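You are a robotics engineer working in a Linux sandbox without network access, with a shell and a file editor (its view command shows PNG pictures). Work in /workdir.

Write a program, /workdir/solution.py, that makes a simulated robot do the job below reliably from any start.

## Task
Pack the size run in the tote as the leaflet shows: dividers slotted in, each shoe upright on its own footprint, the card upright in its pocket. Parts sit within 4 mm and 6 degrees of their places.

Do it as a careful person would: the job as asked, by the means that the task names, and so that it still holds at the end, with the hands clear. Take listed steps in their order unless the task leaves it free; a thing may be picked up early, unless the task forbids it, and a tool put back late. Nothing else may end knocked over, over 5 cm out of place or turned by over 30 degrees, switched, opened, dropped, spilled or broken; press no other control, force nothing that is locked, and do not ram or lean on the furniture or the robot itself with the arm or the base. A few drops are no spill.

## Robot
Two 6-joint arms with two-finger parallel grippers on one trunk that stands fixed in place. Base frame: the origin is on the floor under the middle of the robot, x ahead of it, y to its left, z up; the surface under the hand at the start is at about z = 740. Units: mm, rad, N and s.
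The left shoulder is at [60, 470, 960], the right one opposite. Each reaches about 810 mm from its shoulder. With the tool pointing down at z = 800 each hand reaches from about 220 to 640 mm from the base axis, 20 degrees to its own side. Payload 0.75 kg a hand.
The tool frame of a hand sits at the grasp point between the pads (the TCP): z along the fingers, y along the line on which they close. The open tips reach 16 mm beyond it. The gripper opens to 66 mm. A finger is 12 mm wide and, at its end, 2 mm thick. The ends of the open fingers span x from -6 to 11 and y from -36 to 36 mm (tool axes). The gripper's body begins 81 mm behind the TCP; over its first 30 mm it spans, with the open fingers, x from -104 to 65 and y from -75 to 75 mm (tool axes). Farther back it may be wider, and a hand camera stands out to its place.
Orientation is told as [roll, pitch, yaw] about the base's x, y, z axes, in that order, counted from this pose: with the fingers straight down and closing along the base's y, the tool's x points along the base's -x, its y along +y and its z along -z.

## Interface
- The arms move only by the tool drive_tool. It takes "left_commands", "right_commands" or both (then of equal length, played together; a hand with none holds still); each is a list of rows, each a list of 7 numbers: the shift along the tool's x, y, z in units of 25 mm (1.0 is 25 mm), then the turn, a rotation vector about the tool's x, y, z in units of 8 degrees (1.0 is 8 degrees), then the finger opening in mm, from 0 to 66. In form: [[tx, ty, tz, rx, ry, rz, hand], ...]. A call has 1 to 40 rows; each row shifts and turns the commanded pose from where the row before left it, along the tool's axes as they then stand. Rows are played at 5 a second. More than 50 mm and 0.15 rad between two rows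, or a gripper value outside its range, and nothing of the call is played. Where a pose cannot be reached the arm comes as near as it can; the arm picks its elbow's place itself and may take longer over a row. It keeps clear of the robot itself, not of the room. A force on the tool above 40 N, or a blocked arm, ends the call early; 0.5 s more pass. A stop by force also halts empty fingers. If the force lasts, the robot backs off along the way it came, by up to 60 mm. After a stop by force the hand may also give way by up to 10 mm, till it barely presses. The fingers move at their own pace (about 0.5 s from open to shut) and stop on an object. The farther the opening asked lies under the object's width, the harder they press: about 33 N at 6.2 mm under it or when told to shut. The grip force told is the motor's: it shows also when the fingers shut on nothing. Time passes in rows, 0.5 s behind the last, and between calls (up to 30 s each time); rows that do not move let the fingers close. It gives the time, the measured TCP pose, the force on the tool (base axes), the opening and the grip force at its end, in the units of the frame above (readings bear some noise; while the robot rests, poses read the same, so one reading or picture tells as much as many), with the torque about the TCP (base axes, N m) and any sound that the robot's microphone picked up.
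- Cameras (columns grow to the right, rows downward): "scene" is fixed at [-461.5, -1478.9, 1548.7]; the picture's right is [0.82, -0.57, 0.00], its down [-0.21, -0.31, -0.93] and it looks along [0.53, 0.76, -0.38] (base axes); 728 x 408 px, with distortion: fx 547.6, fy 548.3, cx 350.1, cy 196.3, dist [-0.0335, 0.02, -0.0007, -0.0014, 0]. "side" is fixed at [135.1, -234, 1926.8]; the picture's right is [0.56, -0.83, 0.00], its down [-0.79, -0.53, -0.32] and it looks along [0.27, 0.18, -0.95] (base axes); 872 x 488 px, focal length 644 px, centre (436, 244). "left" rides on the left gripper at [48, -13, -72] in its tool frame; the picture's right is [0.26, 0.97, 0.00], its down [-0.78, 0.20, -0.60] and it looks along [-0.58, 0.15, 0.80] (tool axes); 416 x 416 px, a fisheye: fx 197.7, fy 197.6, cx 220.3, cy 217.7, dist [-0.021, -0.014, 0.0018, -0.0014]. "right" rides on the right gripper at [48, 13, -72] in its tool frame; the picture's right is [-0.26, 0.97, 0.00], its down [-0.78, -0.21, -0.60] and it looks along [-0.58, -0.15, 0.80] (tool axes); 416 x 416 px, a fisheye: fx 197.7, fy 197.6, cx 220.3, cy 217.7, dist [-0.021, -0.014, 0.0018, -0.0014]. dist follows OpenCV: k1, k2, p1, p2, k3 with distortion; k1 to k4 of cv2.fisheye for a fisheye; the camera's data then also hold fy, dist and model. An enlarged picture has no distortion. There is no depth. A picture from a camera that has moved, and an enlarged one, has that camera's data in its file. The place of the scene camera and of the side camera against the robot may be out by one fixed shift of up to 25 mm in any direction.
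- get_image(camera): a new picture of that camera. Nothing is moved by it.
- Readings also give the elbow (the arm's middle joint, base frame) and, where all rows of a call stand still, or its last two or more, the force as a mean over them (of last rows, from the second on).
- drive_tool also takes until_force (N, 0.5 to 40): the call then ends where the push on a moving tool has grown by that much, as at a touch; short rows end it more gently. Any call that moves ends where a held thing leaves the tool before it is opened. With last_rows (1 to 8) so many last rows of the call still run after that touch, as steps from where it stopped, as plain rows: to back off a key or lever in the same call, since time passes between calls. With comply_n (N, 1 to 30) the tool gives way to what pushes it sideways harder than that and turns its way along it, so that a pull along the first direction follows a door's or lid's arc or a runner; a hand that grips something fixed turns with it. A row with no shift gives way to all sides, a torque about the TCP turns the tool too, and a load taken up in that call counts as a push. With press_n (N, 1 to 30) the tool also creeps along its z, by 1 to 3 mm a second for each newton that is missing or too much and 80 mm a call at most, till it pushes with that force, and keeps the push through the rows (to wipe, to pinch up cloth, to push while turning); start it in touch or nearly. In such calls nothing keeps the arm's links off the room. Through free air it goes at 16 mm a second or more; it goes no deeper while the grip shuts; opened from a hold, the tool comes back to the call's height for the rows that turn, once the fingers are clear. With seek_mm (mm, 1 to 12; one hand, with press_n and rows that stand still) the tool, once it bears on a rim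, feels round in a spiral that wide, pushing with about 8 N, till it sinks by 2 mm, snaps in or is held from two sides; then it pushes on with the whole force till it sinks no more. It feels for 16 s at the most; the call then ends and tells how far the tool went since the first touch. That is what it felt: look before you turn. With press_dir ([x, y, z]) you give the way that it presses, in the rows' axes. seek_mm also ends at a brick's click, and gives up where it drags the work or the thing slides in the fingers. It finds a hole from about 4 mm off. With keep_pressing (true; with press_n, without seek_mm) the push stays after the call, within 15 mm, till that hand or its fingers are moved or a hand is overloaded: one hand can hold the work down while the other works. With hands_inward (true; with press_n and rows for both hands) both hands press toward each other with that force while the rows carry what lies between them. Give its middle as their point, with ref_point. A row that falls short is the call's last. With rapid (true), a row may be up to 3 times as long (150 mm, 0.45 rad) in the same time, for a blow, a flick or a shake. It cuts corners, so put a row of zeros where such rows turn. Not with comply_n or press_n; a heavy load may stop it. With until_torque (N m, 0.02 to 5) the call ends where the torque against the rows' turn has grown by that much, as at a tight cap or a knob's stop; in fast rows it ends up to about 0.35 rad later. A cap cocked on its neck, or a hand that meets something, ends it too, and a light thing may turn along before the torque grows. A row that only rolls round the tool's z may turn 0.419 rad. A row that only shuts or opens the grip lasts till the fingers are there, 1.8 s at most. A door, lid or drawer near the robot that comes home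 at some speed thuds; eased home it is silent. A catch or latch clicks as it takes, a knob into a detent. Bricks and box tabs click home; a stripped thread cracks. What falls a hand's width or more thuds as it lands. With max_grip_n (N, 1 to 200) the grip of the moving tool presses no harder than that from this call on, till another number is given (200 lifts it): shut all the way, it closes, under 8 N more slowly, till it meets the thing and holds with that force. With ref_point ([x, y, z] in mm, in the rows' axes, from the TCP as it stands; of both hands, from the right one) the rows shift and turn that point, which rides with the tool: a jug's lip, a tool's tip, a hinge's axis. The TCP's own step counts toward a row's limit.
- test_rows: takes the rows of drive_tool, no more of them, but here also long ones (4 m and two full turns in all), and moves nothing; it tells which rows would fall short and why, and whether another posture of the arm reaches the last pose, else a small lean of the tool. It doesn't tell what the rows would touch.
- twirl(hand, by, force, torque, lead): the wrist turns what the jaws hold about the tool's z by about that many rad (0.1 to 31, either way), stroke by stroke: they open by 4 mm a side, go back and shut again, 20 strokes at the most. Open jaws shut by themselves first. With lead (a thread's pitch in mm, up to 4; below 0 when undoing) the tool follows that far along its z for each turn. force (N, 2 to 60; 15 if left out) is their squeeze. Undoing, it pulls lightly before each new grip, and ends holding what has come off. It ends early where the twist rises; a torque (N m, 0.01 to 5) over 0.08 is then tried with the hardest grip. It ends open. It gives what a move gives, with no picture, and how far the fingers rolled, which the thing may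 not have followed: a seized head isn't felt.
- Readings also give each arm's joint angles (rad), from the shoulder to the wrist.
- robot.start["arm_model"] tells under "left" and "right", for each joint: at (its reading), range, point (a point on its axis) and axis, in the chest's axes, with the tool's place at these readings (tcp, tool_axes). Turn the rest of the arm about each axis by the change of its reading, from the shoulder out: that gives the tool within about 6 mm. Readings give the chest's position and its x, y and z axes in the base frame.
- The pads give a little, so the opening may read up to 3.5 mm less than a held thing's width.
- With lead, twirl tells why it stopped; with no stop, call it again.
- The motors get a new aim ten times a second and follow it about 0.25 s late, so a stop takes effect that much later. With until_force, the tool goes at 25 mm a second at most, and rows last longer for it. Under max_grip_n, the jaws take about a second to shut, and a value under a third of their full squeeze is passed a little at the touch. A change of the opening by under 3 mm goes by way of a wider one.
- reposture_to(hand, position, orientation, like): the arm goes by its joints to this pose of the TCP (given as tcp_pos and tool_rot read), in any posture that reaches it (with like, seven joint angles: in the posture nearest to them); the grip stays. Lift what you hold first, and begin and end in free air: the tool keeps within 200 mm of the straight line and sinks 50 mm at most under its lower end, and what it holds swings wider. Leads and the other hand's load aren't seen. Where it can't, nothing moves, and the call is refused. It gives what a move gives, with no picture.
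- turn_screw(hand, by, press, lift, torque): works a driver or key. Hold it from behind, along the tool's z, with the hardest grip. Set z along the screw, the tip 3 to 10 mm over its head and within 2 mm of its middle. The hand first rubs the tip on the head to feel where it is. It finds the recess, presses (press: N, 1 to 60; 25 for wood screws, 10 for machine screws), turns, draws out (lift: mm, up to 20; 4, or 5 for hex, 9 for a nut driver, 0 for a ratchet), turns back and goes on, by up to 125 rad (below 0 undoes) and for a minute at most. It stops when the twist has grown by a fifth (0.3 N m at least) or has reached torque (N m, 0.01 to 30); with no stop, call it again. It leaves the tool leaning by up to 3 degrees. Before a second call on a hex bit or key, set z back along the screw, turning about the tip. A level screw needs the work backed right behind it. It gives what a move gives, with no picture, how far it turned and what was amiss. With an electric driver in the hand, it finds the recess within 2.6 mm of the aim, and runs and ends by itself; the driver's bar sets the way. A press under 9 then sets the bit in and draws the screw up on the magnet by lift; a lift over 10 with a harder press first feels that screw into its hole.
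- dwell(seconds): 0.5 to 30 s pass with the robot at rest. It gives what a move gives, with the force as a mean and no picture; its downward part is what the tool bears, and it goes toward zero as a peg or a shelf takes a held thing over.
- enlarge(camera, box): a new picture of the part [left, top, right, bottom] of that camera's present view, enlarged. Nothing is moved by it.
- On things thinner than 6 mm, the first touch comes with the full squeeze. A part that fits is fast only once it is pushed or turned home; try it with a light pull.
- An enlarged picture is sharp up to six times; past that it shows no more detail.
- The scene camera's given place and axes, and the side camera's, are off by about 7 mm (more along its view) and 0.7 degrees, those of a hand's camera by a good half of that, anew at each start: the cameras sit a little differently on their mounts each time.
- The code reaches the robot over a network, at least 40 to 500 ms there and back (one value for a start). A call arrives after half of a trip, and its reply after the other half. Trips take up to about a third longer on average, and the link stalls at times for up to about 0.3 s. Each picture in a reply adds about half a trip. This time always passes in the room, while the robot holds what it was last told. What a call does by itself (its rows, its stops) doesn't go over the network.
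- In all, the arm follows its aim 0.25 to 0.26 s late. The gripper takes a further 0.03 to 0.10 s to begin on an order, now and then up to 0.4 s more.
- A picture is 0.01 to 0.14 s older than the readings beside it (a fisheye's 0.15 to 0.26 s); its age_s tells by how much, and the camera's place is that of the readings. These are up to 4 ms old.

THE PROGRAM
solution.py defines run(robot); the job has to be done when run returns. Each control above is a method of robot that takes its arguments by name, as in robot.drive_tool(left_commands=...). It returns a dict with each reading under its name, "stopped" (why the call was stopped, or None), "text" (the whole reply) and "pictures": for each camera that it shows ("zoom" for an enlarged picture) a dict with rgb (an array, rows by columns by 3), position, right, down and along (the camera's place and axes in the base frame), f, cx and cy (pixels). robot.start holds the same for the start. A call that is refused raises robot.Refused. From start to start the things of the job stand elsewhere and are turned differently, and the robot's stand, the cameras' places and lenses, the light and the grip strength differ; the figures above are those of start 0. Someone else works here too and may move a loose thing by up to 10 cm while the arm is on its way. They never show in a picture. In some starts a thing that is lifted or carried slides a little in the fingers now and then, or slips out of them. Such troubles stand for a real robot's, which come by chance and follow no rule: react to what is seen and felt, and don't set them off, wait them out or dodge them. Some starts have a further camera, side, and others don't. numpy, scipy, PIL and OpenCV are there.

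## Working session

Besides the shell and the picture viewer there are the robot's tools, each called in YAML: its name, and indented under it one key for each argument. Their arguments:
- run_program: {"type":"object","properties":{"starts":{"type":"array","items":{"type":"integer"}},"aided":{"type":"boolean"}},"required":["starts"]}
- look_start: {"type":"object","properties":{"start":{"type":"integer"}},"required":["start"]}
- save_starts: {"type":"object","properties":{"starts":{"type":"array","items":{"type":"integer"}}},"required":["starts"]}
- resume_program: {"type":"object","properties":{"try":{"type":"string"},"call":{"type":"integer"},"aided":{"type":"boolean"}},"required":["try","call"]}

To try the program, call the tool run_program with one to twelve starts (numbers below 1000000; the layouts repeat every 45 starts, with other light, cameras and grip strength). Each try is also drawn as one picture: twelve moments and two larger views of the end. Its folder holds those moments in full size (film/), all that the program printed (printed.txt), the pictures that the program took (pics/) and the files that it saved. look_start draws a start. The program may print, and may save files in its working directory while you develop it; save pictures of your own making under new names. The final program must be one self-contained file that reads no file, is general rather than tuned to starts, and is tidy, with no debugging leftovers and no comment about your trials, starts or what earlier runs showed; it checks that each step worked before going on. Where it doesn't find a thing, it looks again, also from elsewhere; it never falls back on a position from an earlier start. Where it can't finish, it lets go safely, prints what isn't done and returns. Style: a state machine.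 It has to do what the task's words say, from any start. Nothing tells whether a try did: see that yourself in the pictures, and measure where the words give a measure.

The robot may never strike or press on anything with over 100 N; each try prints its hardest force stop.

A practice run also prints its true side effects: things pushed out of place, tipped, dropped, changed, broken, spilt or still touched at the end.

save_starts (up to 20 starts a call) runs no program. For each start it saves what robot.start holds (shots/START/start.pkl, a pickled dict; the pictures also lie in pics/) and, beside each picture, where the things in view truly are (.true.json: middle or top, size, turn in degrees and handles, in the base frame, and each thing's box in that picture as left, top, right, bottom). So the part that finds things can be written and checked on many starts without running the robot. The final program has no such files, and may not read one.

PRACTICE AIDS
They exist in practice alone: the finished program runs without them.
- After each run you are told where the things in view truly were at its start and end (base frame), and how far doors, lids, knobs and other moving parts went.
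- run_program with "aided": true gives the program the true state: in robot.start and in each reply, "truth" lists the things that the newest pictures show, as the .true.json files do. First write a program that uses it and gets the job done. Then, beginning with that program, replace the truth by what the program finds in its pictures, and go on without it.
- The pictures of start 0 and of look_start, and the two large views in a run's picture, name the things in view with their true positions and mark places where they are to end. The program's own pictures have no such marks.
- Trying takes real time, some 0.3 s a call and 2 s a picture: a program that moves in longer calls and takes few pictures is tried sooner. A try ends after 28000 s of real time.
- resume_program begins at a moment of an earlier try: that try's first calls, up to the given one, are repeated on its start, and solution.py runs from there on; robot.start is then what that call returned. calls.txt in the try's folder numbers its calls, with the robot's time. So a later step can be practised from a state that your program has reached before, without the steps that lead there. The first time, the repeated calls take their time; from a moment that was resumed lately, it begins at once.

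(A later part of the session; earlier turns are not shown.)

```bash
cd /workdir/dev && cat src/10_geom.py src/20_mesh.py; head -34 src/35_shoe.py | cut -c1-140
```

```text
"""Packs the size run: three long dividers, the cross divider, eight shoes, the card.

Everything is measured with the two hand cameras by fitting models of the parts to the
pictures. The tote serves as the calibration target for both arms. Lengths are in mm,
angles in rad, and poses are 4 x 4 matrices in the base frame.
"""
import contextlib
import functools
import itertools

import cv2
import numpy as np
from numpy.linalg import inv as inverse
from scipy.interpolate import CubicSpline
from scipy.optimize import least_squares
from scipy.spatial import cKDTree
from scipy.spatial.transform import Rotation

DEG = np.pi / 180


class Trouble(Exception):
    """A step did not work."""


class NoWay(Trouble):
    """An arm finds no free way; nothing has moved."""


class Unseen(Trouble):
    """The cameras do not find a load in its hand."""


# ---------------------------------------------------------------- poses

def frame(rotation=np.eye(3), position=(0, 0, 0)):
    pose = np.eye(4)
    pose[:3, :3], pose[:3, 3] = rotation, position
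    return pose


def shift(x=0.0, y=0.0, z=0.0):
    return frame(position=(x, y, z))


def turn_x(angle):
    c, s = np.cos(angle), np.sin(angle)
    return np.array([[1, 0, 0, 0], [0, c, -s, 0], [0, s, c, 0], [0, 0, 0, 1]])


def turn_y(angle):
    c, s = np.cos(angle), np.sin(angle)
    return np.array([[c, 0, s, 0], [0, 1, 0, 0], [-s, 0, c, 0], [0, 0, 0, 1]])


def turn_z(angle):
    c, s = np.cos(angle), np.sin(angle)
    return np.array([[c, -s, 0, 0], [s, c, 0, 0], [0, 0, 1, 0], [0, 0, 0, 1]])


def from_vector(vector):
    """The pose given by a shift and a rotation vector."""
    return frame(cv2.Rodrigues(np.array(vector[3:6], float))[0], vector[:3])


def to_vector(pose):
    return np.r_[pose[:3, 3], Rotation.from_matrix(pose[:3, :3]).as_rotvec()]


def apply(pose, points):
    return np.asarray(points, float) @ pose[:3, :3].T + pose[:3, 3]


def unit(vectors):
    return vectors / (np.linalg.norm(vectors, axis=-1, keepdims=True) + 1e-12)


def heading(pose):
    return np.arctan2(pose[1, 0], pose[0, 0])


def lean(pose):
    return np.arccos(np.clip(pose[2, 2], -1, 1))


def level(pose):
    """The pose set flat on the table."""
    return shift(*pose[:2, 3]) @ turn_z(heading(pose))


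def apart(one, two):
    """The distance and the angle, in degrees, between two poses."""
    return np.linalg.norm(to_vector(inverse(one) @ two).reshape(2, 3), axis=1) / (1, DEG)


def lattice(line, heights=None):
    """All points with x and y from the line, and z from the heights or else from the line too."""
    return np.array(list(itertools.product(line, line, line if heights is None else heights)), float)


def spread(mm, degrees):
    """Standard deviations of a pose; either argument is one number or three."""
    return np.r_[np.ones(3) * mm, np.ones(3) * degrees * DEG]


# ---------------------------------------------------------------- meshes

# Materials, the most distinctive first. ANY is the unknown background; VAGUE has no clear borders.
PINK, YELLOW, GREEN, RED, BROWN, BLUE, CARD, BLACK, WHITE, CREAM, BEIGE, ANY, VAGUE = range(13)


class Mesh:
    """Triangles, wound anticlockwise as seen from outside, with a material each."""

    def __init__(self, points, faces, materials):
        self.points, self.faces = np.array(points, float), np.array(faces)
        self.materials = np.broadcast_to(materials, len(self.faces))
        shared = {}
        for index, face in enumerate(self.faces.tolist()):
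            for a, b in zip(face, face[1:] + face[:1]):
                shared.setdefault((min(a, b), max(a, b)), []).append(index)
        self.edges = np.array(list(shared))
        self.sides = np.array([(pair[0], pair[-1]) for pair in shared.values()])

    def __add__(self, other):
        return Mesh(np.vstack([self.points, other.points]),
                    np.vstack([self.faces, other.faces + len(self.points)]),
                    np.r_[self.materials, other.materials])

    def moved(self, matrix):
        faces = self.faces if np.linalg.det(matrix) > 0 else self.faces[:, ::-1]
        return Mesh(apply(matrix, self.points), faces, self.materials)

    @functools.lru_cache(maxsize=None)
    def cloud(self, spacing):
        """Points along all edges, at most this far apart."""
        return np.vstack([self.points] + [np.linspace(a, b, int(np.linalg.norm(b - a) / spacing) + 2)[1:-1]
                                          for a, b in self.points[self.edges]])


def joined(meshes):
    return sum(meshes[1:], meshes[0])


def loft(rings, material):
    """A closed skin over rings that run anticlockwise as seen from beyond the last one.

    material is one for all, or a function of the ring and the place on it.
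    """
    rings = np.array(rings, float)
    count, n = rings.shape[:2]
    paint = material if callable(material) else lambda ring, place: material
    faces, materials = [], []
    for i, j in itertools.product(range(count - 1), range(n)):
        a, b = i * n + j, i * n + (j + 1) % n
        faces += [(a, b, b + n), (a, b + n, a + n)]
        materials += [paint(i, j)] * 2
    for j in range(n):
        k, top = (j + 1) % n, (count - 1) * n
        faces += [(count * n, k, j), (count * n + 1, top + j, top + k)]
        materials += [paint(0, j), paint(count - 1, j)]
    return Mesh(np.vstack([*rings, rings[0].mean(0), rings[-1].mean(0)]), faces, materials)


def stack(layers, material):
    """A solid through rectangles (x0, x1, y0, y1, z), lowest first."""
    return loft([[(x0, y0, z), (x1, y0, z), (x1, y1, z), (x0, y1, z)]
                 for x0, x1, y0, y1, z in layers], material)


def box(x0, x1, y0, y1, z0, z1, material):
    return stack([(x0, x1, y0, y1, z0), (x0, x1, y0, y1, z1)], material)


MIRROR = np.diag([1.0, -1.0, 1.0, 1.0])


class Body:
    """A mesh at a pose."""

    def __init__(self, mesh, pose=None):
        self.mesh, self.pose = mesh, pose

    @property
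    def points(self):
        return apply(self.pose, self.mesh.points)

    @property
    def middle(self):
        return self.points.mean(0)


def cloud(bodies, spacing):
    return np.vstack([apply(body.pose, body.mesh.cloud(spacing)) for body in bodies])


# The largest left shoe, toe along x, about the middle of its bounding box. Each ring runs from heel
# to toe as (x, half width, z); the rings go from the tread up to the collar and down to the insole.
SHOE_RINGS = np.array([
    [(-69.0, 0.0, 3.5), (-63.9, 18.3, 3.1), (-45.7, 26.2, 2.8), (-21.5, 25.3, 2.3),
     (10.0, 28.5, 2.5), (41.0, 32.9, 2.7), (70.4, 23.9, 5.6), (80.0, 0.0, 7.2)],
    [(-70.4, 0.0, 9.7), (-65.4, 19.0, 7.8), (-46.6, 27.0, 8.6), (-22.1, 26.2, 8.2),
     (10.3, 29.4, 6.8), (41.2, 33.5, 6.0), (71.7, 24.1, 8.9), (82.1, 0.0, 10.9)],
    [(-68.1, 0.0, 21.6), (-63.0, 17.4, 20.0), (-45.6, 24.7, 18.8), (-22.1, 24.0, 17.4),
     (10.2, 27.1, 14.9), (41.1, 30.7, 12.9), (69.9, 22.0, 15.8), (80.2, 0.0, 19.5)],
    [(-68.0, 0.0, 37.2), (-62.3, 17.5, 35.0), (-45.1, 24.4, 30.1), (-21.9, 24.0, 21.4),
     (10.2, 27.7, 27.6), (40.0, 29.9, 27.3), (66.6, 19.6, 27.9), (74.8, 0.0, 27.9)],
    [(-68.0, 0.0, 48.7), (-62.6, 16.2, 48.3), (-45.6, 24.2, 42.0), (-21.7, 24.5, 38.3),
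     (7.2, 26.4, 45.1), (33.2, 26.9, 40.5), (52.3, 15.1, 38.6), (57.3, 0.0, 39.3)],
    [(-67.6, 0.0, 56.1), (-61.8, 16.1, 55.0), (-45.5, 24.5, 47.7), (-22.7, 24.1, 47.4),
     (0.6, 24.1, 55.8), (16.5, 18.4, 54.0), (27.3, 9.7, 51.2), (30.7, 0.0, 52.4)],
    [(-66.7, 0.0, 61.8), (-60.5, 16.2, 60.6), (-44.6, 23.3, 51.8), (-23.2, 23.8, 54.1),
     (-9.7, 20.1, 63.5), (0.3, 13.5, 65.9), (4.1, 7.4, 67.6), (5.4, 0.0, 67.8)],
    [(-66.3, 0.0, 65.3), (-59.9, 16.2, 63.5), (-44.3, 23.1, 55.9), (-22.4, 23.7, 58.2),
     (-8.4, 19.0, 66.6), (-1.5, 12.2, 70.3), (0.1, 7.0, 71.5), (1.7, 0.0, 71.9)],
    [(-63.9, 0.0, 67.7), (-57.8, 14.6, 65.7), (-42.0, 21.0, 57.8), (-23.5, 20.4, 61.1),
     (-9.7, 17.3, 69.3), (-5.5, 11.8, 73.8), (-3.9, 7.0, 75.7), (-3.2, 0.0, 76.3)],
    [(-59.2, 0.0, 64.8), (-54.2, 12.6, 63.4), (-41.9, 16.6, 55.6), (-22.7, 17.0, 58.8),
     (-13.1, 14.1, 67.1), (-8.3, 11.4, 72.0), (-6.7, 5.6, 72.7), (-6.3, 0.0, 72.6)],
    [(-62.0, 0.0, 16.0), (-56.5, 13.0, 16.0), (-44.1, 18.4, 16.0), (-19.9, 18.4, 15.0),
     (-0.1, 22.2, 14.0), (9.9, 19.9, 13.9), (14.9, 10.0, 14.0), (16.0, 0.0, 14.0)]])
# How far the rings' middle line lies to the left: at the sole, and at the collar.
SHOE_SWEEP = np.array([(-0.6, -0.1, 0.0, 0.7, 0.9, -0.1, -1.3, -2.5),
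                       (0.0, -0.1, -0.2, -0.2, -0.3, -0.3, 0.3, -0.6)])
STRAP = np.array([
    [(1.4, -29.2, 35.4), (14.1, -28.4, 34.5)], [(0.3, -29.4, 51.9), (14.6, -28.7, 48.9)],
    [(2.2, -24.0, 63.8), (16.4, -22.8, 59.0)], [(3.5, -11.4, 71.2), (17.5, -10.8, 66.1)],
    [(3.8, 0.6, 73.0), (18.2, 0.5, 67.8)], [(4.0, 12.6, 70.9), (17.9, 11.8, 65.3)],
    [(2.2, 24.5, 62.5), (16.2, 23.0, 57.9)], [(1.1, 30.4, 50.8), (14.7, 29.4, 48.4)],
    [(1.8, 31.1, 35.3), (14.0, 30.7, 34.6)]])
```

```bash
cd /workdir/dev && cat src/40_vision.py
```

```text
# ---------------------------------------------------------------- pictures

# Per material: its tint, and how much each part of the tint varies.
TINTS, TINT_SPREADS = np.hsplit(np.float32([
    [0.52, 0.22, 1.00, 0.16, 0.10, 0.12],
    [0.19, -1.15, 1.00, 0.10, 0.28, 0.12],
    [-0.65, -0.30, 0.96, 0.22, 0.12, 0.12],
    [1.10, -0.08, 1.00, 0.22, 0.12, 0.12],
    [0.35, -0.44, 0.90, 0.08, 0.11, 0.12],
    [-0.08, 0.14, 0.92, 0.05, 0.06, 0.09],
    [0.14, 0.07, 1.05, 0.05, 0.05, 0.07],
    [0.00, 0.00, 0.68, 0.12, 0.12, 0.08],
    [0.03, -0.03, 1.04, 0.045, 0.055, 0.09],
    [0.05, -0.19, 1.07, 0.03, 0.04, 0.06],
    [0.12, -0.17, 0.98, 0.06, 0.07, 0.10]]), 2)
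ON_TABLE = spread((10, 10, 1.5), (0.7, 0.7, 6))     # how far a standing thing may be from where it is expected


def tint(rgb):
    """log(R/G), log(B/G) and, with a small weight, the log of the brightness."""
    logs = np.log(np.maximum(rgb, 0) + 6)
    return np.stack([logs[..., 0] - logs[..., 1], logs[..., 2] - logs[..., 1], 0.2 * logs.max(-1)], -1)


def grey_balance(rgb):
    """Channel gains that make the palest parts of a picture neutral."""
    pixels = cv2.GaussianBlur(rgb.astype(np.float32), (0, 0), 1.5).reshape(-1, 3)
    pixels = pixels[pixels.max(1) < 250]
    pale = np.median(pixels[pixels.min(1) >= np.percentile(pixels.min(1), 92)], 0) + 1
    return pale[1] / pale * np.float32([1.02, 1, 0.98])


def cast(camera, rays, bodies):
    """Per unit ray, given in the camera's axes: the distance, the material and the index of the first body met."""
    depth = np.full(len(rays), np.inf)
    material, owner = np.full(len(rays), ANY), np.full(len(rays), -1)
    for index, body in enumerate(bodies):
        points = apply(inverse(camera) @ body.pose, body.mesh.points)
        middle = unit(unit(points).mean(0))
        width = (unit(points) @ middle).min()
        near = np.flatnonzero(rays @ middle >= (width if width > 0 else -1))
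        a, b, c = points[body.mesh.faces.T]
        normals = np.cross(b - a, c - a)
        height = (normals * a).sum(1)
        front = np.flatnonzero(height < -1e-9)
        if not len(near) or not len(front):
            continue
        inside = np.ones((len(near), len(front)), bool)
        for p, q in ((a, b), (b, c), (c, a)):
            inside &= rays[near] @ np.cross(p[front], q[front]).T <= 0
        ray, face = np.nonzero(inside)
        ray, face = near[ray], front[face]
        far = height[face] / (rays[ray] * normals[face]).sum(1)
        order = np.argsort(-far)
        order = order[far[order] < depth[ray[order]]]
        ray = ray[order]
        depth[ray], material[ray], owner[ray] = far[order], body.mesh.materials[face[order]], index
    return depth, material, owner


class View:
    """A picture, its lens and the pose of its camera."""

    def __init__(self, picture, pose, gains):
        self.pose, self.gains = pose, gains
        self.f = picture["f"]
        self.focal = np.array([self.f, picture.get("fy", self.f)])
        self.centre = np.array([picture["cx"], picture["cy"]]) - 0.5
        self.fisheye = picture["dist"] if picture.get("model") == "fisheye" else None
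        self.rgb = picture["rgb"].astype(np.float32) * np.float32(gains)
        self.size = np.array(self.rgb.shape[1::-1])
        self.covers = []

    def shares(self):
        """Per pixel, how likely each material is, in a frame of zeros."""
        tints = tint(cv2.GaussianBlur(self.rgb, (0, 0), 0.7))
        distance = (((tints[:, :, None] - TINTS) / TINT_SPREADS) ** 2).sum(-1)
        odds = (1 + distance / 12) ** -7.5 / TINT_SPREADS.prod(1) ** 0.5
        return np.pad(odds / odds.sum(-1, keepdims=True), ((1, 1), (1, 1), (0, 0)))

    def pixels(self, rays):
        """Where rays, given in the camera's axes, meet the picture."""
        if self.fisheye is None:
            scale = 1 / np.maximum(rays[..., 2], 1e-6)
        else:
            across = np.hypot(rays[..., 0], rays[..., 1]) + 1e-9
            angle = np.minimum(np.arctan2(across, rays[..., 2]), 1.3)
            scale = angle * np.polyval(np.r_[self.fisheye[::-1], 1].astype(angle.dtype), angle ** 2) / across
        return rays[..., :2] * scale[..., None] * self.focal + self.centre

    def shows(self, rays):
        pixels = self.pixels(rays)
        inside = ((pixels > 1) & (pixels < self.size - 2)).all(-1)
        return inside & (unit(rays)[..., 2] > np.cos(61 * DEG))

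    def share(self, rays, materials):
        """How surely the picture has these materials along these rays."""
        pixels = np.clip(np.rint(self.pixels(rays)) + 1, 0, self.size + 1).astype(int)
        return self.shares[pixels[..., 1], pixels[..., 0], materials]

    def colours(self, rays):
        pixels = np.clip(self.pixels(rays), -1, 9999).astype(np.float32)
        return cv2.remap(self.rgb, pixels[..., 0], pixels[..., 1], cv2.INTER_CUBIC)

    def local(self, body):
        return apply(inverse(self.pose) @ body.pose, body.mesh.points)

    def outline(self, body, others):
        """Points on the visible borders between the body's materials and what lies beside them.

        Returns the points and the directions across the border, in the camera's axes, and the
        materials behind and ahead of it; the one behind is the more distinctive.
        """
        mesh, points = body.mesh, self.local(body)
        a, b, c = points[mesh.faces.T]
        front = (np.cross(b - a, c - a) * a).sum(1) < 0
        one, two = mesh.sides.T
        painted = front[one] & (mesh.materials[one] != mesh.materials[two])
        start, end = points[mesh.edges[(front[one] != front[two]) | painted].T]
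        counts = np.ceil(np.linalg.norm(unit(start) - unit(end), axis=1) * self.f / 4).astype(int)
        edge = np.repeat(np.arange(len(counts)), counts)
        part = ((np.arange(len(edge)) - (np.cumsum(counts) - counts)[edge] + 0.5) / counts[edge])[:, None]
        start, end = start[edge], end[edge]
        first = (1 - part) / np.linalg.norm(start, axis=1, keepdims=True)
        second = part / np.linalg.norm(end, axis=1, keepdims=True)
        points, across = (first * start + second * end) / (first + second), unit(np.cross(start, end))
        keep = self.shows(points)
        points, across = points[keep], across[keep]

        probes = unit(points)[:, None] + across[:, None] * np.array([-2.5, -0.3, 0.3, 2.5])[:, None] / self.f
        bodies = [body] + [other for other in others if other is not body]
        depth, material, owner = (x.reshape(-1, 4) for x in cast(self.pose, unit(probes.reshape(-1, 3)), bodies))
        distance = np.linalg.norm(points, axis=1)
        keep = (material[:, 0] == material[:, 1]) & (material[:, 2] == material[:, 3])
        keep &= (material[:, 1] != material[:, 2]) & (owner[:, 1:3] == 0).any(1)
        keep &= depth[:, 1:3].max(1) > distance - 1
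        keep &= ((owner[:, 1:3] == 0) | (depth[:, 1:3] > distance[:, None] - 1)).all(1)
        keep &= self.shows(probes).all(1) & (material.min(1) < BEIGE) & (material.max(1) < VAGUE)
        covered = cast(self.pose, unit(probes[:, ::3].reshape(-1, 3)), self.covers)[0].reshape(-1, 2).min(1)
        keep &= covered > distance
        flip = np.where(material[:, 1] < material[:, 2], 1, -1)[:, None]
        return points[keep], (across * flip)[keep], material[keep, 1:3].min(1), material[keep, 1:3].max(1)

    def find_borders(self, points, across, behind, ahead, reach):
        """How far along across, in pixels, one material gives way to the other, and whether it does."""
        steps = np.arange(-reach - 2.75, reach + 3, 0.5)
        tints = tint(self.colours(unit(points)[:, None] + across[:, None] * steps[:, None] / self.f))
        total = np.pad(np.cumsum(tints, 1), ((0, 0), (1, 0), (0, 0)))
        before, after = (total[:, 6:-6] - total[:, :-12]) / 6, (total[:, 12:] - total[:, 6:-6]) / 6
        base = TINTS[np.minimum(ahead, BEIGE)][:, None]
        contrast = np.linalg.norm(TINTS[behind][:, None] - base, axis=-1)
        direction = unit(TINTS[behind][:, None] - base)
        along = ((before - base) * direction).sum(-1)
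        astray = np.linalg.norm((before - base - along[..., None] * direction) * (1, 1, 0.4), axis=-1)
        drop = ((before - after) * direction).sum(-1) / contrast * np.clip(along / contrast / 0.4, 0, 1)
        drop /= 1 + (astray / (0.13 + 0.2 * np.abs(along))) ** 4
        pale = np.isin(ahead, (WHITE, CREAM))[:, None] & (np.linalg.norm(after - base, axis=-1) < 0.2)
        drop = np.maximum(drop, 2 * pale * (after - before)[..., 2])    # deep shade beside white has no hue
        places = steps[5:-6] + 0.25
        best = (np.tanh(drop) * (1 - 0.3 * (places / reach) ** 2)).argmax(1)
        offset, found = places[best], drop[np.arange(len(best)), best] > 0.22

        steps = np.arange(-4, 4.1, 0.5)
        rays = unit(points)[:, None] + across[:, None] * (offset[:, None] + steps)[..., None] / self.f
        colours = self.colours(rays)
        before, after = colours[:, 2:5].mean(1), colours[:, 12:15].mean(1)
        by_hue = (behind == BROWN)[:, None]             # a board's lit edge is brighter than both its sides
        change = unit(np.where(by_hue, unit(after) - unit(before), after - before))
        slope = np.maximum(((colours[:, 2:] - colours[:, :-2]) * change[:, None]).sum(-1), 1e-3)
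        centre = np.zeros(len(best))
        for width in (1.6, 1.2, 1.2):
            weight = slope ** 2 * np.exp(-0.5 * ((steps[1:-1] - centre[:, None]) / width) ** 2)
            centre = weight @ steps[1:-1] / weight.sum(1)
        return offset + centre, found & self.shows(rays).all(1)

    def floor_balance(self, tote):
        """The channel gains that give the tote's floor its proper tint beside the footprints."""
        points, across, behind, ahead = self.outline(tote, [])
        found = self.find_borders(points, across, behind, ahead, 3)[1] & (behind <= RED)
        seen = np.median(tint(self.colours((unit(points) + across * 4 / self.f)[None]))[0, found], 0)
        red, blue, _ = np.exp(1.06 * (TINTS[BLUE] - seen))
        return self.gains * np.array([red, 1, blue])


class Fit:
    """Moves a rigid group of bodies till their borders lie on those in the views.

    The pose is that of the first body. sigma tells how well it is known beforehand, along the
    axes of pivot; reaches are the search widths in pixels of a hand camera, pass by pass.
    """

    def __init__(self, views, group, others, sigma, reaches=(8, 4, 2, 1.5), pivot=None):
        self.pivot = group[0].pose if pivot is None else pivot
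        self.vector, self.prior = np.zeros(6), np.diag(1 / sigma ** 2)
        others = [other for other in others if not any(other is body for body in group)]
        for reach in reaches:
            copies = [Body(body.mesh, self.motion @ body.pose) for body in group]
            self.expected = 0
            marks = [self.measure(view, body, copies + others, reach) for view in views for body in copies]
            self.solve(*(np.concatenate(column) for column in zip(*marks)))
        self.pose = self.motion @ group[0].pose
        self.quality = self.matched / max(self.expected, 1)
        self.sigma = np.sqrt(np.diag(np.linalg.inv(self.information + self.prior)))

    @property
    def motion(self):
        return self.pivot @ from_vector(self.vector) @ inverse(self.pivot)

    def measure(self, view, body, scene, reach):
        """Border points in the pivot's frame, each with the plane on which it was seen."""
        points, across, behind, ahead = view.outline(body, scene)
        self.expected += len(points)
        reach = np.ceil(reach * max(1.0, view.f / 200))
        if len(points):
            offset, found = view.find_borders(points, across, behind, ahead, reach)
            points, across = points[found], (across - unit(points) * offset[:, None] / view.f)[found]
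        normals = across @ view.pose[:3, :3].T * view.f / np.linalg.norm(points, axis=1, keepdims=True)
        points = apply(inverse(self.motion @ self.pivot) @ view.pose, points)
        return (points, normals, normals @ view.pose[:3, 3], np.full(len(points), reach),
                np.full(len(points), max(1.0, view.f / 200) ** 0.5))

    def solve(self, points, normals, heights, reach, noise):
        crowding = 1 + len(points) / 60
        for softness in (1.0, 0.5, 0.35, 0.25, 0.25, 0.25):
            pose = self.pivot @ from_vector(self.vector)
            miss = (apply(pose, points) * normals).sum(1) - heights
            slope = np.c_[normals @ self.pivot[:3, :3], np.cross(points, normals @ pose[:3, :3])]
            weight = 1 / (1 + (miss / (softness * reach)) ** 2) ** 2 / (0.3 * noise) ** 2 / crowding
            self.information = slope.T @ (slope * weight[:, None])
            pull = slope.T @ (miss * weight) + self.prior @ self.vector
            self.vector = self.vector - np.linalg.solve(self.information + self.prior, pull)
        self.matched = int((np.abs(miss) < 1.2 * noise).sum())
        self.closeness = np.exp(-0.5 * (miss / (0.5 * noise)) ** 2).sum() / max(self.expected, 1)


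def refine(views, group, others, sigma, pivot=None):
    """The best Fit, searching more and more widely till the group fits well."""
    fits = []
    for reaches in ((2.5, 1.5, 1.2), (5, 3, 1.5, 1.2), (10, 7, 4, 2, 1.2)):
        fits.append(Fit(views, group, others, sigma, reaches, pivot))
        if fits[-1].quality > 0.85:
            break
    return max(fits, key=lambda fit: fit.closeness)


def likeness(view, group, others, offsets):
    """How well the colours in the view suit the group when it is shifted by each of the offsets."""
    corners = np.vstack([view.local(body) for body in group])
    middle = unit(unit(corners).mean(0))
    axes = np.linalg.svd(unit(corners) - np.outer(unit(corners) @ middle, middle), full_matrices=False)[2][:2]
    angles = np.arctan2(corners @ axes.T, (corners @ middle)[:, None])
    margin = 0.12 * np.ptp(angles, axis=0).max()
    spans = np.tan(np.clip(np.linspace(angles.min(0) - margin, angles.max(0) + margin, 22), -1.3, 1.3))
    rays = unit(middle + np.array(list(itertools.product(*spans.T))) @ axes)
    depth, material, owner = cast(view.pose, rays, group + others)
    own = (owner >= 0) & (owner < len(group)) & (material < ANY)
    if not own.any():
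        return np.zeros(len(offsets))
    main = material[own].min()
    keep = own | ((material != main) & (material != VAGUE))
    points = (rays * np.where(own, depth, np.median(depth[own]))[:, None])[keep]
    points = (points + (offsets @ view.pose[:3, :3])[:, None]).astype(np.float32)
    shares = view.share(points, np.where(own, material, main)[keep])
    return shares @ np.where(own, 1, -1)[keep] / own.sum()


def moved(group, pose):
    """Copies of the bodies, moved together so that the first has this pose."""
    return [Body(body.mesh, pose @ inverse(group[0].pose) @ body.pose) for body in group]


def move(group, pose):
    for body, copy in zip(group, moved(group, pose)):
        body.pose = copy.pose


def distinct(results, count, angle):
    """Of (score, pose) pairs, the best poses that are turned by at least this angle against each other."""
    best = []
    for _, pose in sorted(results, key=lambda result: -result[0]):
        if len(best) < count and all(apart(pose, other)[1] > angle for other in best):
            best.append(pose)
    return best


def search(views, group, others, poses, width, steps):
    """Slides the group about each of the poses, by up to width; yields the best score and pose for each."""
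    offsets = lattice(np.linspace(-width, width, steps), [0])
    for pose in poses:
        scores = sum(likeness(view, moved(group, pose), others, offsets) for view in views)
        yield scores.max(), shift(*offsets[scores.argmax()]) @ pose


def unexplained(views, material, known, blur, heights):
    """Spots at these heights where the material shows though no known body accounts for it, best first."""
    grid = np.stack(np.meshgrid(np.arange(-264, 290, 8.0), np.arange(-648, 650, 8.0), heights), -1)
    total, count = np.zeros(grid.shape[:3]), np.zeros(grid.shape[:3])
    for view in views:
        rays = unit(apply(inverse(view.pose), grid))
        open_to_view = view.shows(rays)
        open_to_view[open_to_view] = cast(view.pose, rays[open_to_view], view.covers)[2] < 0
        shown = open_to_view & (view.share(rays, material) > 0.5)
        shown[shown] = cast(view.pose, rays[shown], known)[1] != material
        weight = open_to_view * (rays @ view.pose[2, :3]) ** 4
        total, count = total + shown * weight, count + weight
    score = cv2.GaussianBlur(total / (count + 0.1), (0, 0), blur / 8).reshape(total.shape)
    peaks = (score == cv2.dilate(score.max(2), np.ones((9, 9)))[..., None]) & (score > 0.12)
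    return grid[peaks][np.argsort(-score[peaks])]


def best_views(views, spot, count):
    """The views that show most of the space round this spot, and most steeply."""
    def worth(view):
        rays = unit(apply(inverse(view.pose), spot + lattice((-60, 0, 60), [0])))
        return (view.shows(rays) & (cast(view.pose, rays, view.covers)[2] < 0)) @ (rays @ view.pose[2, :3]) ** 2
    return sorted(filter(worth, views), key=worth, reverse=True)[:count]


def taken(body, known):
    """Whether a known body of the same kind already accounts for this one."""
    return any(np.array_equal(other.mesh.materials, body.mesh.materials)
               and np.linalg.norm(other.middle - body.middle) < 35 for other in known)


def find(views, group, known, material):
    """Searches the table for the group, which stands upright. Returns a Fit or None."""
    size = np.ptp(np.vstack([body.points for body in group]), axis=0).max()
    for spot in unexplained(views, material, known, size / 9, [30])[:4]:
        near = best_views(views, spot, 2)
        poses = [shift(*spot[:2]) @ turn_z(yaw * DEG) for yaw in range(0, 360, 15)]
        fits = []
        for pose in distinct(search(near, group, known, poses, 49, 15), 4, 40):
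            turned = [pose @ turn_z(yaw * DEG) for yaw in (-10, -5, 0, 5, 10)]
            start = moved(group, distinct(search(near, group, known, turned, 12, 7), 1, 0)[0])
            fits += [Fit([view], start, known, ON_TABLE, (6, 4, 2.5, 1.5), shift(*pose[:3, 3])) for view in near]
        fit = max(fits, key=lambda fit: fit.closeness * fit.matched / (fit.matched + 25))
        LOG('find', material, spot, [(round(f.quality, 2), round(float(f.closeness), 2)) for f in fits], fit.matched, fit.pose[:3, 3], round(heading(fit.pose) / DEG, 1), views=near, bodies=moved(group, fit.pose), others=known)
        if fit.quality > 0.45 and fit.matched > 15 and not taken(moved(group, fit.pose)[0], known):
            return fit
    return None


class Novelty:
    """A small picture round a spot: how much better each material suits the view than what is known to be there."""

    HALF, PITCH = 48, 3.5

    def __init__(self, view, spot, known):
        towards = apply(inverse(view.pose), spot)
        along = unit(towards)
        right = unit(np.cross((0, 1, 0), along))
        axes = np.c_[right, np.cross(along, right), along]
        self.pose, self.f = view.pose @ frame(axes), np.linalg.norm(towards) / self.PITCH
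        rays = unit(lattice(range(-self.HALF, self.HALF + 1), [self.f]))
        depth, material, _ = cast(self.pose, rays, known + view.covers)
        shares = view.share(rays @ axes.T, slice(None))
        expected = np.where(material < ANY, shares[np.arange(len(rays)), material % ANY], shares[:, BROWN:].sum(1))
        gains = np.pad((shares - np.maximum(expected, 0.3)[:, None]) * view.shows(rays @ axes.T)[:, None], ((0, 0), (0, 2)))
        size = (2 * self.HALF + 1,) * 2
        self.gains = cv2.GaussianBlur(np.float32(gains).reshape(*size, -1), (0, 0), 0.8)
        self.depth, self.rays = (depth * rays[:, 2]).reshape(size), rays.reshape(*size, 3)

    def scores(self, body, offsets, stride):
        """The gain over the body's visible surface, with the body shifted by each of the offsets."""
        rays = self.rays[::stride, ::stride].reshape(-1, 3)
        depth, material, owner = cast(self.pose, rays, [body])
        points, offsets = np.float32(rays[owner == 0] * depth[owner == 0, None]), np.float32(offsets @ self.pose[:3, :3])
        x, y, z = points.T[:, None] + offsets.T[..., None]
        i, j = (np.clip(across / z * np.float32(self.f) + (self.HALF + 0.5), 0, 2 * self.HALF).astype(int) for across in (x, y))
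        return (self.gains[i, j, material[owner == 0]] * (z < self.depth[i, j]) * (points[:, 2] / z) ** 2).sum(1)


def find_fallen(views, mesh, known, spot):
    """Searches round the spot for a body in any attitude, in views from different sides. Returns the best Fit."""
    spot, middle = np.r_[spot[:2], 65], shift(z=-0.4 * mesh.points[:, 2].max())
    novelties = [Novelty(view, spot, known) for view in views]

    def slid(poses, offsets, stride):
        for pose in poses:
            scores = sum(novelty.scores(Body(mesh, pose @ middle), offsets, stride) for novelty in novelties)
            yield scores.max(), shift(*offsets[scores.argmax()]) @ pose

    poses = [shift(*spot) @ turn_z(yaw * DEG) @ turn_y(pitch * DEG) @ turn_x(roll * DEG)
             for yaw in range(0, 360, 24) for pitch in (-54, -27, 0, 27, 54) for roll in range(0, 360, 36)]
    results = []
    for pose in distinct(slid(poses, lattice(range(-60, 61, 12), range(-45, 46, 15)), 3), 10, 45):
        for step in (14, 9, 5):
            turned = [pose @ from_vector(np.r_[0, 0, 0, turn] * DEG) for turn in lattice((-step, 0, step))]
            score, pose = max(slid(turned, lattice(np.linspace(-step, step, 5)), 2), key=lambda result: result[0])
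        results.append((score, pose))
    fits = [Fit(views, [Body(mesh, pose @ middle)], known, spread(8, 8), (5, 3, 2, 1.5), pose) for pose in distinct(results, 4, 15)]
    fit = max(fits, key=lambda fit: fit.closeness * fit.matched / (fit.matched + 100))
    LOG('fallen', spot, sorted(int(r[0]) for r in results)[::-1], [(round(f.quality, 2), round(float(f.closeness), 2)) for f in fits], fit.matched, fit.pose[:3, 3], Rotation.from_matrix(fit.pose[:3, :3]).as_euler('ZYX', True), views=views, bodies=[Body(mesh, fit.pose)], others=known)
    return refine(views, [Body(mesh, fit.pose)], known, spread(4, 4))
```

```bash
cd /workdir/dev && cat src/50_arm.py
```

```text
# ---------------------------------------------------------------- an arm

UPPER_ARM, UPPER_BEND, FOREARM, WRIST = 305.85, 0.1959, 300.0, 199.8
REACH, SPARE = 603.0, 6.0                   # of the wrist from the shoulder; what plans leave for corrections
JOINT_LIMITS = np.array([(-2.9, -1.7, 0.3, -2.9, 0.25, -2.95), (2.9, 1.15, 2.95, 2.9, 2.1, 2.95)])
OPEN = 66.0
UP = np.array([0.0, 0.0, 1.0])
FINGERTIPS = shift(-3, 0, -12)              # the tool, from the point where the pads meet a thing


def links(joints):
    """The poses of the elbow, the wrist and the tool, from the shoulder."""
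    elbow = turn_z(joints[0]) @ turn_y(joints[1] + UPPER_BEND) @ shift(z=UPPER_ARM) @ turn_y(joints[2] - UPPER_BEND)
    wrist = elbow @ shift(z=FOREARM) @ turn_z(joints[3]) @ turn_y(joints[4])
    return elbow, wrist, wrist @ turn_z(joints[5]) @ shift(z=WRIST)


def joints_for(tools):
    """The joint angles that bring the tool nearest to poses from the shoulder, and what reach it lacks."""
    x, y, z = np.moveaxis(tools[..., :3, 3] - WRIST * tools[..., :3, 2], -1, 0)
    distance = np.sqrt(x * x + y * y + z * z)
    bend = np.arccos((np.clip(distance, 50, REACH) ** 2 - UPPER_ARM ** 2 - FOREARM ** 2) / (2 * UPPER_ARM * FOREARM))
    waist = np.arctan2(y, x)
    upper = np.arccos(z / distance) - np.arctan2(FOREARM * np.sin(bend), UPPER_ARM + FOREARM * np.cos(bend))
    c, s, cf, sf = (f(angle)[..., None] for angle in (waist, upper + bend) for f in (np.cos, np.sin))
    x, y, z = np.moveaxis(tools[..., :3, :3], -2, 0)
    x, y = c * x + s * y, c * y - s * x
    x, z = cf * x - sf * z, sf * x + cf * z
    joints = [waist, upper - UPPER_BEND, bend + UPPER_BEND, np.arctan2(y[..., 2], x[..., 2]),
              np.arccos(np.clip(z[..., 2], -1, 1)), np.arctan2(z[..., 1], -z[..., 0])]
    return np.stack(joints, -1), distance - REACH


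def aim_for(joints, senses):
    """The command at which the soft joints, turning in these senses, come to rest at these angles."""
    lever = np.hypot(*links(joints)[1][:2, 3]) / 1000
    sag, friction = np.array([(0, 2.2 * lever, 0.55, 0, 0, 0), (0.06, 1.7 * lever, 0.48, 0.2, 0.2, 0.13)]) * DEG
    return joints - sag + senses * friction


def steps_between(path):
    """The shift and turn, in the tool's axes, from each set of joint angles to the next."""
    poses = [links(joints)[2] for joints in path]
    return np.array([to_vector(inverse(a) @ b) for a, b in zip(poses, poses[1:])])


def aslant(tool, height):
    """The pose, shifted aside so that tilted fingers that are this much higher still pass the thing between them."""
    closing = tool[:3, 1]
    return shift(*-closing[:2] * closing[2] * min(height, 25) / max(1 - closing[2] ** 2, 0.2)) @ tool


def camera_pose(picture):
    axes = np.array([picture["right"], picture["down"], picture["along"]]).T
    return frame(Rotation.from_matrix(axes).as_matrix(), picture["position"])


class Arm:
    """One arm with its camera. Its joints and poses are the true ones, as far as it is calibrated."""

    # How far the shoulder, the joints' zeros and the camera's mount may be from where they are told.
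    DOUBT = np.r_[spread((60, 60, 20), (1, 1, 10)), np.full(6, 3 * DEG), spread(6, 0.7)]

    def __init__(self, robot, side, pair, floor):
        self.robot, self.side, self.sign = robot, side, 1 if side == "left" else -1
        self.pair = pair
        self.told_shoulder = shift(60, 470 * self.sign, 960)
        self.rough_shoulder = floor @ self.told_shoulder
        self.errors, self.sightings = np.zeros(18), []
        self.note(robot.start)
        self.aim, self.senses, self.opening = self.readings, np.ones(6), OPEN
        self.bias, self.at_rest = np.zeros(6), True
        picture = robot.start["pictures"][side]
        self.told_mount = inverse(self.told_shoulder @ links(self.readings)[2]) @ camera_pose(picture)
        self.lens = View(picture, np.eye(4), 1)
        self.balances = []
        self.load = self.hold = None
        self.width, self.slipped = 0.0, False

    # where it is

    def note(self, reply):
        turned = [self.sign * -1, 1, 1, self.sign * -1, 1, self.sign * -1]
        self.readings = np.array(reply[self.side + "_joint angles"])[[0, 1, 3, 4, 5, 6]] * turned
        self.gap, self.force = reply[self.side + "_finger_gap"], np.array(reply[self.side + "_ft_force"])

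    @property
    def shoulder(self):
        return self.rough_shoulder @ from_vector(self.errors[:6])

    @property
    def joints(self):
        return self.readings + self.errors[6:12]

    @property
    def limits(self):
        return JOINT_LIMITS + self.errors[6:12]

    @property
    def mount(self):
        return self.told_mount @ from_vector(self.errors[12:])

    @property
    def tool(self):
        return self.shoulder @ links(self.joints)[2]

    def nearest(self, tool):
        return joints_for(inverse(self.shoulder) @ tool)[0]

    def allows(self, joints):
        return (joints == np.clip(joints, *self.limits)).all(-1)

    def strain(self, tools):
        """What it costs to work at these poses: a stretched arm is unsteady."""
        joints, lack = joints_for(inverse(self.shoulder) @ tools)
        return np.where((lack < -SPARE) & self.allows(joints), (np.maximum(lack + 50, 0) / 38) ** 2, np.inf)

    def reaches(self, tools):
        return self.strain(tools) < np.inf

    def limbs(self, joints=None, gap=None):
        """The arm as bodies, the two fingers first."""
        joints, gap = self.joints if joints is None else joints, self.gap if gap is None else gap
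        shoulder = self.shoulder
        elbow, _, tool = (shoulder @ pose for pose in links(joints))
        return [Body(FINGER, tool @ shift(y=gap / 2)), Body(OTHER_FINGER, tool @ shift(y=-gap / 2)),
                Body(PALM, tool), Body(FOREARM_MESH, elbow),
                Body(UPPER_ARM_MESH, shoulder @ turn_z(joints[0]) @ turn_y(joints[1]))]

    def carried(self, joints=None):
        """What the hand holds, as a list of bodies."""
        tool = self.shoulder @ links(self.joints if joints is None else joints)[2]
        return [Body(self.load.mesh, tool @ self.hold)] if self.load else []

    def calibrate(self):
        """Fits the errors to the sightings of the tote; returns by how many sigmas each is missed."""
        def misses(errors):
            shoulder, mount = self.rough_shoulder @ from_vector(errors[:6]), self.told_mount @ from_vector(errors[12:])
            return np.concatenate([
                weight @ to_vector(inverse(camera) @ shoulder @ links(readings + errors[6:12])[2] @ mount)
                for readings, camera, weight in self.sightings] + [errors / self.DOUBT])

        result = least_squares(misses, self.errors, x_scale=self.DOUBT, max_nfev=4)
        self.errors = result.x
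        return np.linalg.norm(result.fun[:-18].reshape(-1, 6), axis=1)

    # moving

    def take_command(self):
        """Commands the pose that was read at the start, so that the aim is known from here on."""
        position, orientation, like = (list(self.robot.start[f"{self.side}_{name}"])
                                       for name in ("tcp_pos", "tool_rot", "joint angles"))
        with contextlib.suppress(self.robot.Refused):
            self.note(self.robot.reposture_to(hand=self.side, position=position, orientation=orientation, like=like))

    def follow(self, path, opening=None, pace=40, rest=0):
        """Goes through these joint angles, by pace mm a row at most."""
        self.opening = self.opening if opening is None else opening
        aims, readings = [self.aim], self.readings
        for goal in path:
            change = (goal - self.errors[6:12] - readings) * self.senses
            readings = np.where((change < -0.1 * DEG) | (change > 0), goal - self.errors[6:12], readings)
            self.senses = np.where(change < -0.1 * DEG, -self.senses, self.senses)
            aim = aim_for(readings, self.senses) + self.bias
            steps = steps_between(np.linspace(aims[-1], aim, 9)).reshape(-1, 2, 3)
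            count = int(8 * (np.linalg.norm(steps, axis=2) / (pace, pace / 330)).max()) + 1
            aims += list(np.linspace(aims[-1], aim, count + 1)[1:])
        aims += aims[-1:] * rest
        for first in range(0, len(aims) - 1, 40):
            batch = aims[first:first + 41]
            rows = [row + [float(self.opening)] for row in (steps_between(batch) / spread(25, 8)).tolist()]
            reply = self.robot.drive_tool(**{self.side + "_commands": rows})
            for arm in self.pair:
                arm.note(reply)
            self.at_rest = False
            self.aim = self.readings if reply["stopped"] or "the commanded pose" in reply["text"] else batch[-1]
            if reply["stopped"]:
                self.slipped = "left the tool" in reply["stopped"] and self.gap < 1
                raise Trouble(f"the {self.side} arm was stopped: {reply['stopped']}")
        self.bias = (self.bias + self.aim - aim_for(self.readings, self.senses)) / 2

    def slide(self, *tools, **options):
        """Goes from pose to pose in straight lines."""
        path = []
        for start, end in zip((self.tool,) + tools, tools):
            step = to_vector(inverse(start) @ end)
            count = int(np.linalg.norm(step / spread(12, 6))) + 1
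            path += [self.nearest(start @ from_vector(step * part / count)) for part in range(1, count + 1)]
        return self.follow(path, **options)

    def grip(self, opening):
        self.follow([], min(opening, OPEN), rest=2)
        self.bias = np.zeros(6)

    def feels(self):
        """Whether the gap between the shut fingers suits what they are to hold."""
        return self.gap > 0.7 * self.width - 1.5 and not self.slipped

    def seize(self, part, pose, grasp):
        """Shuts the fingers on the part, which is at this pose."""
        self.grip(0)
        LOG('  gap', self.gap, round(grasp.width, 1), round(grasp.span, 1))
        self.width, self.slipped = grasp.width, False
        if not self.feels():
            raise Trouble(f"the fingers have missed the {part.name}")
        if self.gap > grasp.span + 4:
            raise Trouble(f"the fingers have caught more than the {part.name}")
        self.load, self.hold = part, inverse(self.tool @ inverse(grasp.pose) @ grasp.held) @ pose

    def let_go(self):
        """Opens the fingers a little and draws them off."""
        self.load = None
        self.grip(self.gap + 10)
        self.slide(shift(z=25) @ aslant(self.tool, 25), pace=20)

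    @property
    def foot(self):
        """The ends of the load's underside, or else the fingertips, in the tool's axes."""
        if self.load:
            return apply(self.hold, [(self.load.half, 0, 0), (-self.load.half, 0, 0)])
        return apply(inverse(FINGERTIPS), [(0, 25, 0), (0, -25, 0)])

    def stray(self, tool):
        """How far the foot is aside from where this pose would put it."""
        return np.linalg.norm((apply(self.tool, self.foot) - apply(tool, self.foot))[:, :2], axis=1).max()

    def eased(self, tool):
        """The pose, leaned a little about the foot so that the big, sticky joints need not go sideways."""
        pivot = apply(tool, self.foot).mean(0)
        wrist, wanted = (apply(pose, (0, 0, -WRIST)) for pose in (self.tool, tool))
        turn = np.clip(np.cross(UP, wrist - wanted) / (wanted[2] - pivot[2]), -DEG, DEG)
        return from_vector(np.r_[pivot, turn]) @ shift(*-pivot) @ tool

    def above(self, tool):
        return self.tool[2, 3] - tool[2, 3]

    def ease_to(self, tool, height):
        self.slide(self.eased(shift(z=height) @ tool))

    def settle(self, tool, tolerance):
        """Brings the foot within the tolerance over or under where this pose would put it."""
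        height = self.above(tool)
        for _ in range(5):
            if self.stray(tool) < tolerance:
                return
            self.ease_to(tool, height)
            LOG('    settle', round(self.stray(tool), 1), round(self.above(tool), 1), self.force)

    def lower(self, tool, step, tolerance=np.inf, slack=3):
        """Goes down to the pose in steps, within the tolerance of its line.

        It backs off from what it meets, unless no more than the slack is left to go.
        """
        def line(height):
            return tool if self.load else aslant(tool, height)

        rebuffs = 0
        for _ in range(40):
            if self.above(tool) < 1.2:
                return
            self.settle(line(self.above(tool)), tolerance)
            above = max(self.above(tool), 1)
            height = above - above / np.ceil(above / step)
            self.ease_to(line(height), height)
            lag = self.above(tool) - height
            LOG('    lower', round(height), 'stray', round(self.stray(line(height)), 1), 'lag', round(lag, 1), self.force, self.gap)
            if lag > 1.5 and self.force[2] > max(7, 15 - 2 * lag):
                if self.above(tool) < slack:
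                    return
                rebuffs, self.bias = rebuffs + 1, np.zeros(6)
                self.ease_to(line(height), self.above(tool) + 5)
                if rebuffs == 3:
                    break
                self.settle(line(height), 1.0)
        raise Trouble(f"the {self.side} hand meets something on its way down")

    def rise(self, height):
        """Goes straight up till the hand and its load are at least this high."""
        for _ in range(3):
            lack = height - min(body.points[:, 2].min() for body in self.limbs()[:3] + self.carried())
            if lack > 0:
                self.slide(shift(z=lack + 5) @ self.tool, pace=20)

    # looking

    def look(self, points=None):
        """A view from the hand's camera, enlarged to these points if that gains anything."""
        if not all(arm.at_rest for arm in self.pair):
            reply = self.robot.dwell(seconds=0.5)
            for arm in self.pair:
                arm.note(reply)
                arm.at_rest = True
        pose = self.tool @ self.mount
        region = None
        if points is not None:
            pixels = self.lens.pixels(apply(inverse(pose), points))
            middle, half = (pixels.min(0) + pixels.max(0)) / 2, np.ptp(pixels, axis=0).max() / 2 + 6
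            if np.linalg.norm(np.abs(middle - self.lens.centre) + half) < 0.95 * self.lens.f:
                region = np.r_[middle - half, middle + half].round().tolist()
        if region:
            picture = self.robot.enlarge(camera=self.side, box=region)["pictures"]["zoom"]
        else:
            picture = self.robot.get_image(camera=self.side)["pictures"][self.side]
        return View(picture, pose, np.median(self.balances, 0) if self.balances else grey_balance(picture["rgb"]))
```

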